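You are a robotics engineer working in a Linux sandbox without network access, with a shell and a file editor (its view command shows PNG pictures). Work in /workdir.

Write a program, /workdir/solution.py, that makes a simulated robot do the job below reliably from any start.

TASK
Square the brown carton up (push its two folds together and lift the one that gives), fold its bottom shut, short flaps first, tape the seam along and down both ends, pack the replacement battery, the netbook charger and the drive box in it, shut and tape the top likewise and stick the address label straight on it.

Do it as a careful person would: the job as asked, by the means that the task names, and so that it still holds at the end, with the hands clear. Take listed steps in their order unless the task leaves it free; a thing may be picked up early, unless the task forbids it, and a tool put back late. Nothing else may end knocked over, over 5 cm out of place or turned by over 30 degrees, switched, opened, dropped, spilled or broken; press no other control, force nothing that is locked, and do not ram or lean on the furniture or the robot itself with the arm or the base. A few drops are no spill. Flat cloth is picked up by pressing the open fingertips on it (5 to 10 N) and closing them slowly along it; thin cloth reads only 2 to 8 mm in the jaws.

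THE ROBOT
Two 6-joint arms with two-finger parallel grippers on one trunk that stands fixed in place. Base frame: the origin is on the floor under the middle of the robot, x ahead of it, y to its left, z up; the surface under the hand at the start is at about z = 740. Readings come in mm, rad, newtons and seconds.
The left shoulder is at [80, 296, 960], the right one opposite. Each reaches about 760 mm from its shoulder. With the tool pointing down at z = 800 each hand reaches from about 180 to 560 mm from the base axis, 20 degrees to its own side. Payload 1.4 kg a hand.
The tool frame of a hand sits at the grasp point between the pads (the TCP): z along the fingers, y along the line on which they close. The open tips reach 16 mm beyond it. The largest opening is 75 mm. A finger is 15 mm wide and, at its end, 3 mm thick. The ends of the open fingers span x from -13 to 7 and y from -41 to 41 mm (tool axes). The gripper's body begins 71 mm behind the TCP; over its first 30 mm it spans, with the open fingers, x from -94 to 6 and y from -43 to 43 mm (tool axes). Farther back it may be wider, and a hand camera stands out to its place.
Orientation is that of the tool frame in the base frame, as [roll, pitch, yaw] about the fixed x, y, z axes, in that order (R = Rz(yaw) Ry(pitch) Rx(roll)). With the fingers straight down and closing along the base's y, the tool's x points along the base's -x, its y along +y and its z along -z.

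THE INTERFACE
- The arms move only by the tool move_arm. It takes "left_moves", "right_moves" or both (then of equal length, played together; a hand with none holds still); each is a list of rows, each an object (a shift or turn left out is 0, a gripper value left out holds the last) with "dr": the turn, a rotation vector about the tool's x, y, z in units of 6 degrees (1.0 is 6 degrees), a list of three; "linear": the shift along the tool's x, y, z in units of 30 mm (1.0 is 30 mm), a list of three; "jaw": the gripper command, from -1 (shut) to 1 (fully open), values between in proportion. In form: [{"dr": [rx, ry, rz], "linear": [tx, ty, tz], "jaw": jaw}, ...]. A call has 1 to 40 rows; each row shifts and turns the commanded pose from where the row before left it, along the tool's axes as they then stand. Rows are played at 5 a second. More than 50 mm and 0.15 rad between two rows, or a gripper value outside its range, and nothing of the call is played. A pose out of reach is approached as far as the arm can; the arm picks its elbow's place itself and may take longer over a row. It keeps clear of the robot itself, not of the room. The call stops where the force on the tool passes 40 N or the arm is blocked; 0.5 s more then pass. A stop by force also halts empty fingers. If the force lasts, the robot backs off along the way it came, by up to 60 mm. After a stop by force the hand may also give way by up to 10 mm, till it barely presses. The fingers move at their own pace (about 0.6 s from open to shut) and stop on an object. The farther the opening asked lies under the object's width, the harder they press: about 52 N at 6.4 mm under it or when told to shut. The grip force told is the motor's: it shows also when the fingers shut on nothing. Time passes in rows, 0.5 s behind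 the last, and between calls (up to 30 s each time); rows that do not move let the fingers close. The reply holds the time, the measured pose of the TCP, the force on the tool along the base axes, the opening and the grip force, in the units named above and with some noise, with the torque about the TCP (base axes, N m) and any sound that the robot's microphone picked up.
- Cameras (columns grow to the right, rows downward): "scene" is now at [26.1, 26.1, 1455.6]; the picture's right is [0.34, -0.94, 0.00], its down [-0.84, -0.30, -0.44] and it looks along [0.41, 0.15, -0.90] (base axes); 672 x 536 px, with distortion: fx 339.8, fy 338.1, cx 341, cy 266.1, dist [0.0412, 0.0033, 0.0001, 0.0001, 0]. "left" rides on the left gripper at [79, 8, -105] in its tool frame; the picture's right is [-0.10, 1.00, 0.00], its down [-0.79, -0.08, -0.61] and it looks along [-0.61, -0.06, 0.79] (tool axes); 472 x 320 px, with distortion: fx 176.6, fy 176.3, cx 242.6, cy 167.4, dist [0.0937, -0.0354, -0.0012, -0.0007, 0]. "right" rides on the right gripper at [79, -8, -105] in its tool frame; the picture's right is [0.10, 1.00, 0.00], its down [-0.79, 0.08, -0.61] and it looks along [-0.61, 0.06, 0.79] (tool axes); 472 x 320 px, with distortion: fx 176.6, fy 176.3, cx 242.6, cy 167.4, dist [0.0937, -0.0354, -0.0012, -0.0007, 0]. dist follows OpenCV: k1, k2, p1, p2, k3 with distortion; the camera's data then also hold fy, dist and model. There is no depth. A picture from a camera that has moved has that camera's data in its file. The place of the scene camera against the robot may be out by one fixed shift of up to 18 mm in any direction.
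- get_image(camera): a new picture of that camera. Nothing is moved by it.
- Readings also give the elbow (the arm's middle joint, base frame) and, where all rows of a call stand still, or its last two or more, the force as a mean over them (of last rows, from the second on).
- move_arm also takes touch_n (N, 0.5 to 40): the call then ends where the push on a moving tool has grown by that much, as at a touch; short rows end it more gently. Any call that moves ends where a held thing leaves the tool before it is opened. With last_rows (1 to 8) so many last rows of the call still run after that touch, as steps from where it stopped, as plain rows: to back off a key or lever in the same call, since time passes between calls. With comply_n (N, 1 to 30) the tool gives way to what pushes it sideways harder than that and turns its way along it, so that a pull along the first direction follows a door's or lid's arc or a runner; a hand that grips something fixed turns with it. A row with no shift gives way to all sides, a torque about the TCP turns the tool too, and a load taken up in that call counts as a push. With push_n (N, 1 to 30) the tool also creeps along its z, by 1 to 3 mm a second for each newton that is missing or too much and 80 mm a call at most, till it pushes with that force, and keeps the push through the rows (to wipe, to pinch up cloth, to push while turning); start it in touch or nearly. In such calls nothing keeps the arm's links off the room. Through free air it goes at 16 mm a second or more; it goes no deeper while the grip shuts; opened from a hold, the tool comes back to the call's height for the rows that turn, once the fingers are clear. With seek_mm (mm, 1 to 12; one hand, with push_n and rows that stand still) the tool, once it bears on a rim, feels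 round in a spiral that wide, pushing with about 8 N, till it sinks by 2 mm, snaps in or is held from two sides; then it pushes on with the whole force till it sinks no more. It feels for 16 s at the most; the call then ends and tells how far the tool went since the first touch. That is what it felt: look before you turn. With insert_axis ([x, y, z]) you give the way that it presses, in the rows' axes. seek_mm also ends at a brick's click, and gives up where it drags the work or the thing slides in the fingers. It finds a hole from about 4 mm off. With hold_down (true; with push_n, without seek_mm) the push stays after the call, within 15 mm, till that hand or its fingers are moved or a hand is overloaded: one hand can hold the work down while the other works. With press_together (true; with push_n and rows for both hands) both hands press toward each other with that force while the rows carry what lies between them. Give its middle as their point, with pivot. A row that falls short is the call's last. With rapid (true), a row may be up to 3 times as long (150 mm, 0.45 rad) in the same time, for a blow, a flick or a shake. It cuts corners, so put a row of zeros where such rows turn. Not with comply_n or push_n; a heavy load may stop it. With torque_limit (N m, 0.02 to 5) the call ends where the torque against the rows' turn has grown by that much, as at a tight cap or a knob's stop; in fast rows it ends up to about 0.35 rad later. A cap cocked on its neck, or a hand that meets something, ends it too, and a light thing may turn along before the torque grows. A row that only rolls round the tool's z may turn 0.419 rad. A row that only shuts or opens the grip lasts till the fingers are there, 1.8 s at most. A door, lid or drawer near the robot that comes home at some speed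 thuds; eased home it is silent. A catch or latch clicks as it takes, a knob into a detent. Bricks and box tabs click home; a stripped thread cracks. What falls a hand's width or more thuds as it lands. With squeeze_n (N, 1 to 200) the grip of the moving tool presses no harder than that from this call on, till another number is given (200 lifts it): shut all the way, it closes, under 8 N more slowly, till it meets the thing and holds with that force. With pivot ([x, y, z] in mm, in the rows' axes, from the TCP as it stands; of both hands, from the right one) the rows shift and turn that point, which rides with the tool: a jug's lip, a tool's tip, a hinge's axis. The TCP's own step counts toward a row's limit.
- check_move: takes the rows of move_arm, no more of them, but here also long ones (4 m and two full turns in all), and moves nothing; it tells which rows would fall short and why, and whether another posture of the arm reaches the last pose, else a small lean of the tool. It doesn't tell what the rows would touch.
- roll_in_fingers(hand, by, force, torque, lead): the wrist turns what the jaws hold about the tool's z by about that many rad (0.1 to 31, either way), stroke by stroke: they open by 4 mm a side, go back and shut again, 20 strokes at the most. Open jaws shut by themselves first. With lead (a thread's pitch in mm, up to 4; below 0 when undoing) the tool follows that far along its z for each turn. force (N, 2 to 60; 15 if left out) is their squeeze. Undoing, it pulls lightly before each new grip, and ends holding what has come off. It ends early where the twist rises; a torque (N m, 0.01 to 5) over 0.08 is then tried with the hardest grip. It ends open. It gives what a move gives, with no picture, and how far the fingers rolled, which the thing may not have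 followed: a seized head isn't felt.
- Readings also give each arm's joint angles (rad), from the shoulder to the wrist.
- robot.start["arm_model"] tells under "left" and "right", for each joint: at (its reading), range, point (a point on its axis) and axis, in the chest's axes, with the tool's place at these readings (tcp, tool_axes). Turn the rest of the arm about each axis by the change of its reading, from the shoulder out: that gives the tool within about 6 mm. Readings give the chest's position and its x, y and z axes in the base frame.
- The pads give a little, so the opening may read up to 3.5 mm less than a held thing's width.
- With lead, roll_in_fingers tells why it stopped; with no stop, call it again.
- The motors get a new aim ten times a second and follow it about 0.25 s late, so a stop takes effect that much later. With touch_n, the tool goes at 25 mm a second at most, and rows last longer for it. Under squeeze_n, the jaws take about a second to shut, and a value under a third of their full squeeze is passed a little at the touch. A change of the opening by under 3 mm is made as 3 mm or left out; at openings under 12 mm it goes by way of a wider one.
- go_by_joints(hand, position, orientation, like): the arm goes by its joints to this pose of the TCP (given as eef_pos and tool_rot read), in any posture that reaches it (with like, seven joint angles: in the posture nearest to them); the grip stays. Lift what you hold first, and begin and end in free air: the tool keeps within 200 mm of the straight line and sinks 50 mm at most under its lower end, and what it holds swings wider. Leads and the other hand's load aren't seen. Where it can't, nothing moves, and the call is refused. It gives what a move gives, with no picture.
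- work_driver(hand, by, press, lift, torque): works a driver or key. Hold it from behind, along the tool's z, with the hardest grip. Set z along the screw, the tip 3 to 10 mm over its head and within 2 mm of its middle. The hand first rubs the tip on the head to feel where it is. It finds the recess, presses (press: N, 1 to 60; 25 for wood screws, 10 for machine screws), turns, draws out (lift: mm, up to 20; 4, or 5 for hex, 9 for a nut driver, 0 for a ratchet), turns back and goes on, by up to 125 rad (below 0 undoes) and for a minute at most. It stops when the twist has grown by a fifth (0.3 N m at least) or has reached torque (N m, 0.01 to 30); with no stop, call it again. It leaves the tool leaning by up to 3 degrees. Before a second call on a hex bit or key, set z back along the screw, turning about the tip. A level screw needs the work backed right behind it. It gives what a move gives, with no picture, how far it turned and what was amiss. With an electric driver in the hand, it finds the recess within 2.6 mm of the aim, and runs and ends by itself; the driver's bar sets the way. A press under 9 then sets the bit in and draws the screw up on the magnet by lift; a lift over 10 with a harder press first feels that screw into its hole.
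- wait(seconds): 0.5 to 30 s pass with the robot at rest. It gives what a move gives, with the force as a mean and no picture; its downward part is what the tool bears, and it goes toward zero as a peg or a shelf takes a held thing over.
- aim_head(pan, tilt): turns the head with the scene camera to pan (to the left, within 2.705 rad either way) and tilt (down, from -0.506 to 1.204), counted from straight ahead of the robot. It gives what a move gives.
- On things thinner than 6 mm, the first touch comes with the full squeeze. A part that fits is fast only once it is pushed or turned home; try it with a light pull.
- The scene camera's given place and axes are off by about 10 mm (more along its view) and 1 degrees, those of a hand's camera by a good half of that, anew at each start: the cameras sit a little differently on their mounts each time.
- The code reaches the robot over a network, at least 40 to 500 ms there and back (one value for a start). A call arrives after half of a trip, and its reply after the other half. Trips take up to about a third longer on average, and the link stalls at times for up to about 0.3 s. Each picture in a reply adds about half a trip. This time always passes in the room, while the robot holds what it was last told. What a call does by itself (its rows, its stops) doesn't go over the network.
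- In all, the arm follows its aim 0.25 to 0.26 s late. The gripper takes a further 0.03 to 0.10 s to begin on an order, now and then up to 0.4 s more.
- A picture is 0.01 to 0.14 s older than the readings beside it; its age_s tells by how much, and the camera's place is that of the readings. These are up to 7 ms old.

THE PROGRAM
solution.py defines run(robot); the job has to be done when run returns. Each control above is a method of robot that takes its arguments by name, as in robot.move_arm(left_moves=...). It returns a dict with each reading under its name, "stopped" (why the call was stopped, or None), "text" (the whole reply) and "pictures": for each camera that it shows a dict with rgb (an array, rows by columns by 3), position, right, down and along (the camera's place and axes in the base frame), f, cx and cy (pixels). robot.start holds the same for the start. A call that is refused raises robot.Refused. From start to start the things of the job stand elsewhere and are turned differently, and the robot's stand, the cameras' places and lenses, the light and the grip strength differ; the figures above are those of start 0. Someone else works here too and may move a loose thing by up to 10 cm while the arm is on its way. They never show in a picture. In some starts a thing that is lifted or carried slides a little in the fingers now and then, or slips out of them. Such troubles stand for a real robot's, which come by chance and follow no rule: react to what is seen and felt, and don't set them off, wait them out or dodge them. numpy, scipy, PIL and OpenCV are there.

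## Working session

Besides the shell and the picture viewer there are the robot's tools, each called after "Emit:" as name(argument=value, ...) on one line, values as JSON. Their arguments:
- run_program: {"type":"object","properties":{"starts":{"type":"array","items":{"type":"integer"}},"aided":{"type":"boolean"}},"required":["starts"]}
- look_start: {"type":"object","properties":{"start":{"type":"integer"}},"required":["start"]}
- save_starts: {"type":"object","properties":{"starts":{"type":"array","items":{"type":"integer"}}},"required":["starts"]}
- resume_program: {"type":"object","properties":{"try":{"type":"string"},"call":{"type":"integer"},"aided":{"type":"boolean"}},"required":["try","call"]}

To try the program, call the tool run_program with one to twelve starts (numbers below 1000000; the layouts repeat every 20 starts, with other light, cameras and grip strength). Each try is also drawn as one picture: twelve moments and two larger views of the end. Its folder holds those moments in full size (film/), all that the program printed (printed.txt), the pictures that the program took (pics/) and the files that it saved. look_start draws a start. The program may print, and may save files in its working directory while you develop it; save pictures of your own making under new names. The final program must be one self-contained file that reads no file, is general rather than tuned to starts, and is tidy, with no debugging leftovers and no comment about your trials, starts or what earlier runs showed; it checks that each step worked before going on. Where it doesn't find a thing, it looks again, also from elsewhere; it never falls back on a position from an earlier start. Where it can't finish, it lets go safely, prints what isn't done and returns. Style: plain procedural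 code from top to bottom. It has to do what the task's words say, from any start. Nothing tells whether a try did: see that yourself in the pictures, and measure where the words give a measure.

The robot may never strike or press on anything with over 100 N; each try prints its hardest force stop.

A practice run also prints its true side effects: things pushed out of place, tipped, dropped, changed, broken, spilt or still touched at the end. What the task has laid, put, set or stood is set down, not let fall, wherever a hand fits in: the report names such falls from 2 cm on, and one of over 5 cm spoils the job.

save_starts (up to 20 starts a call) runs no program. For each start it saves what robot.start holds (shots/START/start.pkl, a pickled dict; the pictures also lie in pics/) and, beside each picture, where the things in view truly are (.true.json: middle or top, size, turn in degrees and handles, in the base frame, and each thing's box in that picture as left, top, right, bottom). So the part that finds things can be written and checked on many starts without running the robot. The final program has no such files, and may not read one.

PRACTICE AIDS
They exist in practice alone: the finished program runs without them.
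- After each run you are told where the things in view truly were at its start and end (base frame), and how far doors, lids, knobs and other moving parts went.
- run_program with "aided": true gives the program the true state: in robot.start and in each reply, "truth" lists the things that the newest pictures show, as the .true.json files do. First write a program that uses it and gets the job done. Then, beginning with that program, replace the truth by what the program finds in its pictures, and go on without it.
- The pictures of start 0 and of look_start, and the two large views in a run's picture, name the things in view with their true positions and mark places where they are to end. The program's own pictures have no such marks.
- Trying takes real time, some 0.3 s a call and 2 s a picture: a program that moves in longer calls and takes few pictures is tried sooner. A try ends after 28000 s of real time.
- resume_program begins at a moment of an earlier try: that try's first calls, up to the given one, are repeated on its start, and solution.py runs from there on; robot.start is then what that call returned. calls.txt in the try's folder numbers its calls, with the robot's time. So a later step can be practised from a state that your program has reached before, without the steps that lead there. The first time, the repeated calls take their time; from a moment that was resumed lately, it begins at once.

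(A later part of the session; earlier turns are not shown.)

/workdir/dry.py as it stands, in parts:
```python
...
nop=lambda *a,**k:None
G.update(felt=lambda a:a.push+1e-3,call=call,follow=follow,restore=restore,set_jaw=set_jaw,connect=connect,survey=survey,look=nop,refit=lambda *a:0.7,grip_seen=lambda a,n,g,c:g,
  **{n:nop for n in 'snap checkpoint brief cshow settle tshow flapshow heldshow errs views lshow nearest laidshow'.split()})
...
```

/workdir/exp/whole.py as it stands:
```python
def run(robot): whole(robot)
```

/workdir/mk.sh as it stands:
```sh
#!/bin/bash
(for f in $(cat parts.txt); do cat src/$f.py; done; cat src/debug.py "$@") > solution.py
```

```bash
cd /workdir && cat src/tip.py src/pack.py src/label.py
```

```text
# ---------------------------------------------------------------- tipping the carton on its side
# It tips toward +y of its frame. One hand pushes high up; the other first blocks its foot and then lets it down its fingers.


def tipped(angle, y, z):
    """A point of the carton, measured from the edge on which it turns, when it has tipped by an angle."""
    return Y * HALF[1] + turn(-X, angle) @ vec(0, y, z)


def pushing(angle):
    return tipped(angle, -2 * HALF[1] - 3, 142)


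def catching(angle):
    return tipped(angle, np.interp(angle, [0, 18, 24, 36, 50], [6, 6, 11, 22, 4]), np.interp(angle, [18, 34, 50], [24, 120, 134]))


def tipped_carton(angle):
    return [part(tipped(angle, -HALF[1], 82), (113, 73, 82), CARD, axes=turn(-X, angle))]


def tipping_arms(state):
    """The arm that pushes and the one that catches."""
    return list(bot.arms.values())[::-1 if frame_of(state)[1][1, 1] > 0 else 1]


def tipping_tools(state):
    pusher, catcher = tipping_arms(state)
    pushes = [(tipped_carton(angle), pushing(angle)) for angle in (0, 18, 42, 42, 42)]
    catches = [(tipped_carton(angle), point) for angle, point in (
        (0, catching(0)), (18, catching(18)), (40, catching(50)), (0, catching(85)), (0, catching(85) + Y * 55))]
    return best_pair(ranked_tools(pusher, state, pushes, Y - Z), ranked_tools(catcher, state, catches, -Y - Z * 0.7, tools((45, 52, 60), 15)))


def tipping_space():
    return balls_of([part((0, 82, 30), (113, 155, 30), CARD), part((0, 290, 15), (45, 55, 15), CARD)], 40)


def on_its_side(state):
    return state[..., :3] + frame_of(state)[1][..., 1] * (HALF[1] + FLAP + HALF[2])


def tipping_place(now):
    """A state near the carton's from which it can be tipped, and then taken by its flap."""
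    states = now[:3] + np.vstack([grid_of(range(-160, 41, 20), range(-180, 181, 20), np.arange(-30, 31, 10) + half) for half in (0, 180)])
    cost = apart(states, facing(states, now)) / 25 + 4 * (apart(states, facing(states, now)) > 1)
    clear, in_way = room_for(states, tipping_space())
    ease = np.min([clear - 8, room_for((states + facing(states, now)) / 2, balls_of([part(Z * 30, (113, 73, 30), CARD)], 60))[0],
                   on_table(placed_balls(states, balls_of([part(Y * 82, (113, 155, 1), CARD)], 400))).min(1) - 8], axis=0)
    states, cost, ease, in_way = (a[ease > 0] for a in (states, cost, ease, in_way))
    fork = [least_ease(arm, on_its_side(states), fork_poses(side, 94)[::3], 58) for arm in bot.arms.values() for side in (1, -1)]
    score = np.minimum(np.minimum(ease, np.max(fork, axis=0) - 5), 15) - cost - 3 * in_way
    best = np.argsort(-score)[:14]
    k=best[np.argmax([score[k] + min(tipping_tools(states[k])[0], 14) for k in best])]; print('tipping',states[k],'score %.0f way %d tools %.0f'%(score[k],in_way[k],tipping_tools(states[k])[0]))
    return states[best[np.argmax([score[k] + min(tipping_tools(states[k])[0], 14) for k in best])]]


def tip_over():
    """Slide the upturned carton to where there is room, and lay it on its side."""
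    carton = things["carton"]
    if carton.model is lying:
        return
    for trial in range(5):
        state = tipping_place(carton.state)
        goal = facing(carton.state, state)
        if apart(goal, carton.state) > 1 and trial < 3:
            clear(np.vstack([swept(carton.state, goal, (113, 73, 30)), placed_balls(state, tipping_space())]))
            trailing = 25 * unit(carton.state[:2] - goal[:2] + 1e-6) @ frame_of(goal)[1][:2, :2]
            slide("carton", goal, [vec(*trailing, 164)], 75, 4)
            continue
        state = facing(state, carton.state)
        clear(placed_balls(state, tipping_space()))
        hands = list(zip(tipping_arms(state), tipping_tools(state)[1], (pushing, catching)))
        for (arm, R, point), off in zip(hands, (-22, 22)):
            arm.jaw = 0
            reach(arm, placed(state, tip_pose(point(0) + Y * off, R)))
        if still_there("carton"):
            break
    else:
        raise Trouble("the carton does not stay in its place")
    (pusher, pusher_R, _), (catcher, catcher_R, _) = hands
    checkpoint('t'); print([(R[:,2].round(1),R[:,0].round(1)) for _,R,_ in hands])
    go(catcher, *tip_path(state, catcher_R, [catching(0)])[0], step=6)
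    go(pusher, *tip_path(state, pusher_R, [pushing(0) - Y * 5])[0], step=6)
    settle(pusher, catcher)
    for a, b in ((0, 18), (18, 34), (34, 43)):
        angles = np.arange(a, b, 1.5) + 1.5
        follow((pusher, tip_path(state, pusher_R, map(pushing, angles))),
               (catcher, tip_path(state, catcher_R, map(catching, np.interp(angles, [0, 30, 40], [0, 30, 50])))), learn=False)
        cshow('tip%d'%b,DBG.aid); brief(pusher); brief(catcher)
    follow((catcher, tip_path(state, catcher_R, map(catching, np.arange(52, 86, 2.5)))), learn=False)
    cshow('low',DBG.aid); brief(catcher)
    follow((catcher, tip_path(state, catcher_R, [catching(85) * vec(1, 1, 0) + vec(0, y, 6) for y in range(4, 61, 4)])), learn=False)
    cshow('out',DBG.aid); brief(catcher)
    new_thing("carton", *on_its_side(state), 94, 0, 0, 0, 0, 0, model=lying)
    follow(*[(arm, line(arm.goal, raised(backed(arm.goal, 30), 30))) for arm in (pusher, catcher)])
    if not has_changed(carton):
        raise Trouble("the carton did not tip over")

# ---------------------------------------------------------------- packing
# All three items lie on the carton's floor, where the short flaps can be folded down over them.

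SLOTS = {"battery": vec(0, 32), "charger": vec(58, -13), "drive box": vec(-50, -18)}
FLOOR = 7.5


def laying(name, slot):
    """Ways to lay an item in a slot of the carton, leaning away from the wall: the grips, the item's poses, the hand's clearance and their costs."""
    half = MODELS[name][0][2]
    grips = item_grips(name, range(-30, 31, 6), range(-21, 22, 7) if name == "battery" else range(-27, 28, 9))
    k, about_turn, lean = grid_of(range(len(grips[0])), (0, 180), (15,) if name == "battery" else range(0, 26, 5)).astype(int).T
    grips = picked(grips, k)
    laid = np.r_[slot, FLOOR] + Z * half[1] * np.sin(np.radians(lean))[:, None], turn(X, lean * np.sign(slot[1])) @ turn(Z, about_turn)
    balls = balls_at(within(laid, grips), hand_balls(2 * half[1] + 8)[SHANK])
    gap = ((vec(110, 70) - np.abs(balls[..., :2])).min(-1) - balls[..., 3] + 7 * (SHANK < 12)).min(1)
    cost = np.abs(grips[0][:, 0] + 8 * grips[1][:, 0, 2]) / 20 + lean / 20
    keep = gap > 4
    return picked(grips, keep), picked(laid, keep), gap[keep], cost[keep]


def entering(arm, state, name, laid, grip):
    """The hand high over the carton, where it leans to its shoulder to reach, then inside it over the slot, then at the slot."""
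    outward = unit((state[..., :3] - vec(80, 296 if arm.side == "left" else -296, 0)) * vec(1, 1, 0))
    origin, axes = placed(state, (laid[0] * vec(0.5, 0.5, 0), laid[1]))
    axes = turn(np.cross(outward, Z), 18.0) @ axes
    over = origin + Z * (182 + np.abs(axes[..., 2, :]) @ (MODELS[name][0][2] * vec(1, 1, 0)))[..., None], axes
    inside = laid[0] * vec(1, 0.7, 1) + Z * 60, laid[1]
    return [within(pose, grip) for pose in (over, placed(state, inside), placed(state, laid))]


def packing_score(arm, states, name, way):
    """How well each way does for each state of the carton. The wrist too must pass between the flaps."""
    grips, laid, gap, cost = way
    poses = entering(arm, states[:, None], name, laid, grips)
    ease = np.min([ease_of(arm, pose, (), NOBODY, 60, ITEMS + ("carton",)) for pose in poses], axis=0)
    wrist = body(arm, joints_for(arm, *poses[-1])[0], holds=())[..., 20:24, :]
    origin, axes = frame_of(states[:, None])
    wrist[..., :3] = (wrist[..., :3] - origin[..., None, :]) @ axes
    inside = (vec(110, 70) - np.abs(wrist[..., :2])).min(-1)
    wrist_gap = (corner_gap(inside, wrist[..., 2] - 164) - wrist[..., 3]).min(-1) + 6
    return np.minimum(np.minimum(ease + 4, 14), np.minimum(gap, wrist_gap)) - cost


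def packing_plan(states):
    """For each state of the carton, how well the left hand can pack it, and how the slots are then mirrored."""
    mirrors = grid_of((1, -1), (1, -1))
    scores = np.array([np.min([packing_score(bot.arms["left"], states, name, laying(name, slot * mirror)).max(1) for name, slot in SLOTS.items()], axis=0)
                       for mirror in mirrors])
    return scores.max(0), mirrors[scores.argmax(0)]


def packing_place():
    """Where the upright carton can be packed and its short flaps folded."""
    states = grid_of(range(320, 401, 20), range(0, 121, 20), np.arange(30, 83, 7.5))
    footprint = balls_of([part(Z * 40, (113, 73, 40), CARD)])
    clear, in_way = room_for(states, footprint)
    ease = np.min([folding_ease(states, 94), clear - 15, on_table(placed_balls(states, footprint)).min(1)], axis=0).clip(None, 15)
    cost = 3 * in_way + apart(states, facing(states, bot.work)) / 40
    score = np.full(len(states), -np.inf)
    for batch in np.array_split(np.argsort(cost - ease), 30):
        if score.max() < (ease - cost)[batch[0]]:
            packing = [3 * packing_plan(states[batch] + shift)[0] for shift in (vec(0, 5, -3), vec(5, -5, 3))]
            score[batch] = np.min(packing + [ease[batch]], axis=0) - cost[batch]
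    return states[score.argmax()]


def packing_grips(state):
    """For each item, the grips by which the left hand can best pack it."""
    mirror, grips = packing_plan(state[None])[1][0], {}
    for name, slot in SLOTS.items():
        way = laying(name, slot * mirror)
        grips[name] = picked(way[0], np.argsort(-packing_score(bot.arms["left"], state[None], name, way)[0])[:10])
    return grips


def snug(arm, pose, way):
    """Push the battery that the hand has just laid against the wall, with shut fingers that swing about the wrist.

    If they come down on it, they start from farther off."""
    wrist = pose[0] + pose[1] @ vec(-44, 0, -167)
    *starts, end = [(wrist + swing @ (pose[0] - wrist) + Z * 3, swing @ pose[1]) for swing in turn(np.cross(Z, way), vec(15, 21, 2.5))]
    set_jaw(arm, 0)
    for start in starts:
        if start is not starts[0]:
            go(arm, *raised(arm.goal, 30), step=6, learn=False)
        go(arm, *raised(start, 30), step=6)
        settle(arm); brief(arm,'s0')
        go(arm, *start, step=6, learn=False); brief(arm,'s1')
        if pose_of(arm)[0][2] < start[0][2] + 8:
            break
    press(arm, line(start, end, 4) + [end] * 2, way * 2); brief(arm,'s2')
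    press(arm, line(end, raised(starts[0], 25), 6), np.zeros(3))


def pack_item(name, slot):
    """Put an item in its slot. Tells whether it is there."""
    carton, way = things["carton"], laying(name, slot)
    scores = {side: packing_score(arm, carton.state[None, :3], name, way)[0] for side, arm in bot.arms.items()}
    reachable = {side: scores[side] + np.minimum(grip_ease(arm, name, things[name].state[None], way[0])[0] - 6, 0) * 2 for side, arm in bot.arms.items()}
    arm = bot.arms[max(SIDES, key=lambda side: reachable[side].max())]
    print('pack',name,slot,arm.side,[v.max().round() for v in (*scores.values(),*reachable.values())])
    enough = min(scores["left"].max() - 1.5, 6)
    if reachable[arm.side].max() < enough:
        move_item(name, swept(carton.state, carton.state, (130, 100, 30)), picked(way[0], scores["left"] > enough), items_after(name))
        return False
    grip, laid = (picked(poses, reachable[arm.side].argmax()) for poses in way[:2])
    park(other(arm))
    if not take_item(arm, name, grip):
        return False
    go(arm, *raised(arm.goal, 45), step=10)
    locate("carton")
    reach(arm, entering(arm, carton.state[:3], name, laid, grip)[0])
    grip = grip_seen(arm, name, grip, (arm.side,))
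    above, inside, end = entering(arm, carton.state[:3], name, laid, grip)
    go(arm, *above, step=8)
    go(arm, *inside, step=9)
    settle(arm)
    axes = frame_of(carton.state)[1]
    for _ in range(3):
        go(arm, *raised(end, 26), step=6)
        settle(arm)
        go(arm, *raised(end, 2), step=6, learn=False)
        brief(arm); nearest(arm)
        if lag(arm) < 9:
            break
        end = end[0] + 4 * axes[:, :2] @ np.sign(slot), end[1]
    set_down(arm, end, 2 * MODELS[name][0][2][1] + 11)
    to_wall = axes[:, 1] * np.sign(slot[1])
    go(arm, end[0] + Z * 32 + to_wall * 2, step=5, learn=False); brief(arm,'up')
    settle(arm, within=4)
    if name == "battery":
        snug(arm, end, to_wall)
    go(arm, *inside, step=8)
    go(arm, *above, step=12)
    laidshow(arm,name)
    return True


def pack():
    carton = things["carton"]
    if packing_plan(carton.state[None, :3])[0][0] < 4:
        drag(packing_place())
    mirror = packing_plan(carton.state[None, :3])[1][0]
    for name, slot in SLOTS.items():
        if name in things and not any(pack_item(name, slot * mirror) for _ in range(5)):
            raise Trouble("the %s could not be packed" % name)

# ---------------------------------------------------------------- the label
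# It is pinched at the end that sticks out of the feeder, and laid along the seam. A label's frame has y toward its free end.

FREE = 98.0                                     # its length beyond the fingertips
PIN = 30.0


def pinch_at(camera_side, pitch, y, z):
    return tip_pose(vec(0, y, z), pinching(camera_side, Z, pitch)[1])


def peeling_poses(camera_side, pitch):
    """The hand before the feeder, at the label and on its way off with it, in the feeder's frame."""
    return [pinch_at(camera_side, pitch, y - 67, z + 75) for y, z in ((-34, 5), (0, 2), (-4, 14), (-20, 35), (-50, 70), (-55, 135))]


def sticking_poses(camera_side, pitch):
    """The hand that brings the label's free end down on the carton and swings down about it, in the label's frame there."""
    return [pinch_at(camera_side, pitch, 57 - FREE * np.cos(a), 4 + FREE * np.sin(a) + up)
            for a, up in zip(np.radians(np.r_[pitch + 12, np.linspace(pitch + 12, 0, 13)]), [40] + [0] * 13)]


def leaving_poses(camera_side, pitch):
    """The hand that slips off the label once that is pressed on."""
    return [pinch_at(camera_side, pitch, 57 - FREE + y, 4 + z) for y, z in ((0, 3), (-8, 5), (-16, 6), (-30, 10), (-45, 28))]


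def on_top(spot, pose):
    """A pose in the frame of a label that lies at a spot of the shut carton."""
    return placed(things["carton"].state, raised(placed(spot, pose), 97 - TABLE))


def fingertips(spot, R, y, z=0):
    return on_top(spot, tip_pose(vec(0, y, z) + Z * 7.5 * np.abs(R[..., 2, :1]), R))


def pinner(arm, spot, partner):
    """The ease and the orientation of the hand that pins the label's free end down while the other lets go of it."""
    R = tools((0, 15, 30, 45, 55), 20, 30)
    ease = np.minimum(*[ease_of(arm, fingertips(spot, R, PIN, z), ("carton",), partner, 0) for z in (0, 45)])
    k = np.argmax(np.minimum(ease, 15) - tilt_of(R) / 15)
    return ease[k], R[k]


def presser(spot):
    """The arm that presses the label on, and its orientation with the fingertips side by side."""
    R, options = tools((0, 15, 30, 42), 30, 30), []
    R = R[np.abs(R[:, 2, 1]) < 0.01]
    for arm in bot.arms.values():
        ease = np.min([ease_of(arm, fingertips(spot, R, y, z), ("carton",), NOBODY, 36) for y in (-48, 48) for z in (0, 35)], axis=0)
        score = np.minimum(ease, 15) + 8 * np.abs(R[:, 0, 1]) - tilt_of(R) / 15
        options.append((score.max(), arm, R[score.argmax()]))
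    return max(options, key=lambda option: option[0])[1:]


def label_plan():
    """The ease, the arm, the side of its camera and its pitch to take the label with, the spot for it, the pitch there and the other hand's orientation."""
    options = []
    for arm in bot.arms.values():
        for camera_side in (1, -1):
            taking = max((min(ease_of(arm, placed(things["feeder"].state, stacked(peeling_poses(camera_side, pitch))), ("feeder",), NOBODY, 30, ITEMS).min(), 18)
                          - abs(pitch - 35) / 5, pitch) for pitch in range(25, 56, 5))
            for y, way, pitch in grid_of((-22, 22), (-90, 90), (35, 45)):
                spot = vec(0, y, way)
                poses = on_top(spot, stacked(sticking_poses(camera_side, pitch) + leaving_poses(camera_side, pitch)))
                ease = ease_of(arm, poses, ("carton",), NOBODY, 10).min()
                if ease > 0:
                    pressing, R = pinner(other(arm), spot, body(arm, joints_for(arm, *picked(poses, [-5, -1]))[0], 10).reshape(-1, 4))
                    options.append((min(ease, taking[0], pressing) - pitch / 10, arm, camera_side, taking[1], spot, pitch, R))
    return max(options, key=lambda option: option[0], default=(-99,))


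def take_label(arm, camera_side, pitch):
    feeder = things["feeder"]
    park(other(arm))
    arm.jaw = 30
    for _ in range(3):
        reach(arm, placed(feeder.state, peeling_poses(camera_side, pitch)[0]))
        if locate("feeder", arm.side) < 20:
            break
    tshow('feeder')
    before, at, *away = [placed(feeder.state, pose) for pose in peeling_poses(camera_side, pitch)]
    go(arm, *before, step=6)
    settle(arm)
    go(arm, *at, step=5)
    set_jaw(arm, 0, squeeze_n=40); brief(arm)
    if arm.width > 2.5:
        set_jaw(arm, 30)
        go(arm, *before, step=6, learn=False)
        raise Trouble("the jaws caught the feeder")
    follow((arm, sum((line(a, b, 6) for a, b in zip([at] + away, away)), [])), learn=False)
    arm.holds = np.array([(x, 0, z, 12) for x in (-30, 0, 30) for z in (30, 70, 105)], float)


def dab(arm, spot, R, y):
    go(arm, *fingertips(spot, R, y, 16), step=8)
    go(arm, *fingertips(spot, R, y, 2), step=6, learn=False)
    press(arm, [fingertips(spot, R, y)] * 3, -Z * 8); brief(arm)


def stick_label(arm, camera_side, spot, pitch, R):
    helper = other(arm)
    for _ in range(3):
        reach(arm, on_top(spot, sticking_poses(camera_side, pitch)[0]))
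        if still_there("carton"):
            break
    above, first, *arc = [on_top(spot, pose) for pose in sticking_poses(camera_side, pitch)]
    go(arm, *above, step=8)
    go(arm, *raised(first, 12), step=6)
    settle(arm); lshow()
    follow((arm, line(arm.goal, first, 4) + arc), learn=False); brief(arm); lshow()
    arm.holds = ()
    helper.jaw = 0
    reach(helper, fingertips(spot, R, PIN, 45))
    dab(helper, spot, R, PIN)
    arm.jaw = 8
    off = [on_top(spot, pose) for pose in leaving_poses(camera_side, pitch)]
    follow((arm, [raised(arc[-1], z) for z in (1, 2, 3)] + sum((line(a, b, 4) for a, b in zip(off, off[1:])), [])), learn=False); lshow()
    park(arm)
    let_off(helper, Z * 35)


def press_label(spot):
    arm, R = presser(spot)
    park(other(arm))
    arm.jaw = 36
    reach(arm, fingertips(spot, R, 12, 35))
    for y in (12, -10, -30, -48, 30, 48):
        dab(arm, spot, R, y)
        let_off(arm, Z * 16)
    go(arm, *raised(arm.goal, 20))


def check_label(spot):
    """Find the label on the carton and see that it lies along the seam."""
    locate("carton")
    place, axes = on_top(spot, (np.zeros(3), np.eye(3)))
    yaw = things["carton"].state[2] + spot[2]
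    label = SimpleNamespace(name="label", state=vec(*place[:2], yaw), model=[part(Z * 97.5, (38, 57, 0.2), WHITE)])
    fit = refit(look("scene"), label, 35)
    print('label fit',fit,label.state,place,yaw); lshow()
    if fit < 0.42 or abs(label.state[2] - yaw) > 10:
        raise Trouble("the label does not lie straight on the carton")


def label():
    if not any(len(arm.holds) for arm in bot.arms.values()):
        if label_plan()[0] < -3:
            slide("carton", facing(things["carton"].state, bot.work), [Z * 97], 75, 10)
        ease, *bot.labelling = label_plan()
        if ease < -10:
            raise Trouble("the label can't be brought to the carton")
        print('label',round(ease),bot.labelling[0].side,*bot.labelling[1:5])
        take_label(*bot.labelling[:3])
    arm, camera_side, _, spot, pitch, R = bot.labelling
    stick_label(arm, camera_side, spot, pitch, R)
    press_label(spot)
    check_label(spot)


def return_label():
    """Leave a label that could not be stuck on where it came from."""
    arm, camera_side, pitch = bot.labelling[:3]
    before, at, *away = [placed(things["feeder"].state, pose) for pose in peeling_poses(camera_side, pitch)]
    travel(arm, away[-1])
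    go(arm, *raised(at, 4), step=8, learn=False)
    arm.holds = ()
    set_jaw(arm, 20)
    go(arm, *before, step=6, learn=False)
    park(arm)
```

```bash
cd /workdir && export OMP_NUM_THREADS=1 OPENBLAS_NUM_THREADS=1 && sed -i 's/refit=lambda \*a:0.7,/refit=lambda v,t,w:0.7+0.01*(len(t.state)>8 and t.state[8]==3),/' dry.py && ./mk.sh exp/whole.py && cat alldry.sh && (time ./alldry.sh 0 10) 2>&1 | tail -30; tail -5 tmp/d0.txt
```

```text
#!/bin/bash
export OMP_NUM_THREADS=1 OPENBLAS_NUM_THREADS=1
echo "$@" | tr ' ' '\n' | xargs -P2 -I{} sh -c 'python dry.py {} > tmp/d{}.txt 2>&1'
for s in "$@"; do echo "L$s moves $(grep -c '^move ' tmp/d$s.txt) $(tail -1 tmp/d$s.txt) | $(grep '^work' tmp/d$s.txt | cut -c1-70)"; grep '!!\|Trouble\|Not done\|Error' tmp/d$s.txt | grep -v "take_label.*fixed -\?[0-2] " | cut -c1-150 | head -6; done
L0 moves 5 dry end, calls 483 cpu 49 | work 1 [425.  80. 165.] [ 7.8 22.6  6.4] 48.28302664340698 14.79357656
L10 moves 3 dry end, calls 475 cpu 48 | work 3 [440. 140. 170.] [15.5 30.6 16.5] 25.217627975588524 16.8001154

real	0m49.152s
user	1m34.571s
sys	0m1.625s
label 14 left -1 35 [  0. -22.  90.] 35.0
   !! 443 ['go', 'take_label', 'label'] ['l'] margin 40 trunk 99 arms 99 fixed -1 
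label fit 0.7 [430.9 101.2 255. ] [430.9 101.2 837. ] 255.0
The carton is done
dry end, calls 483 cpu 49
```

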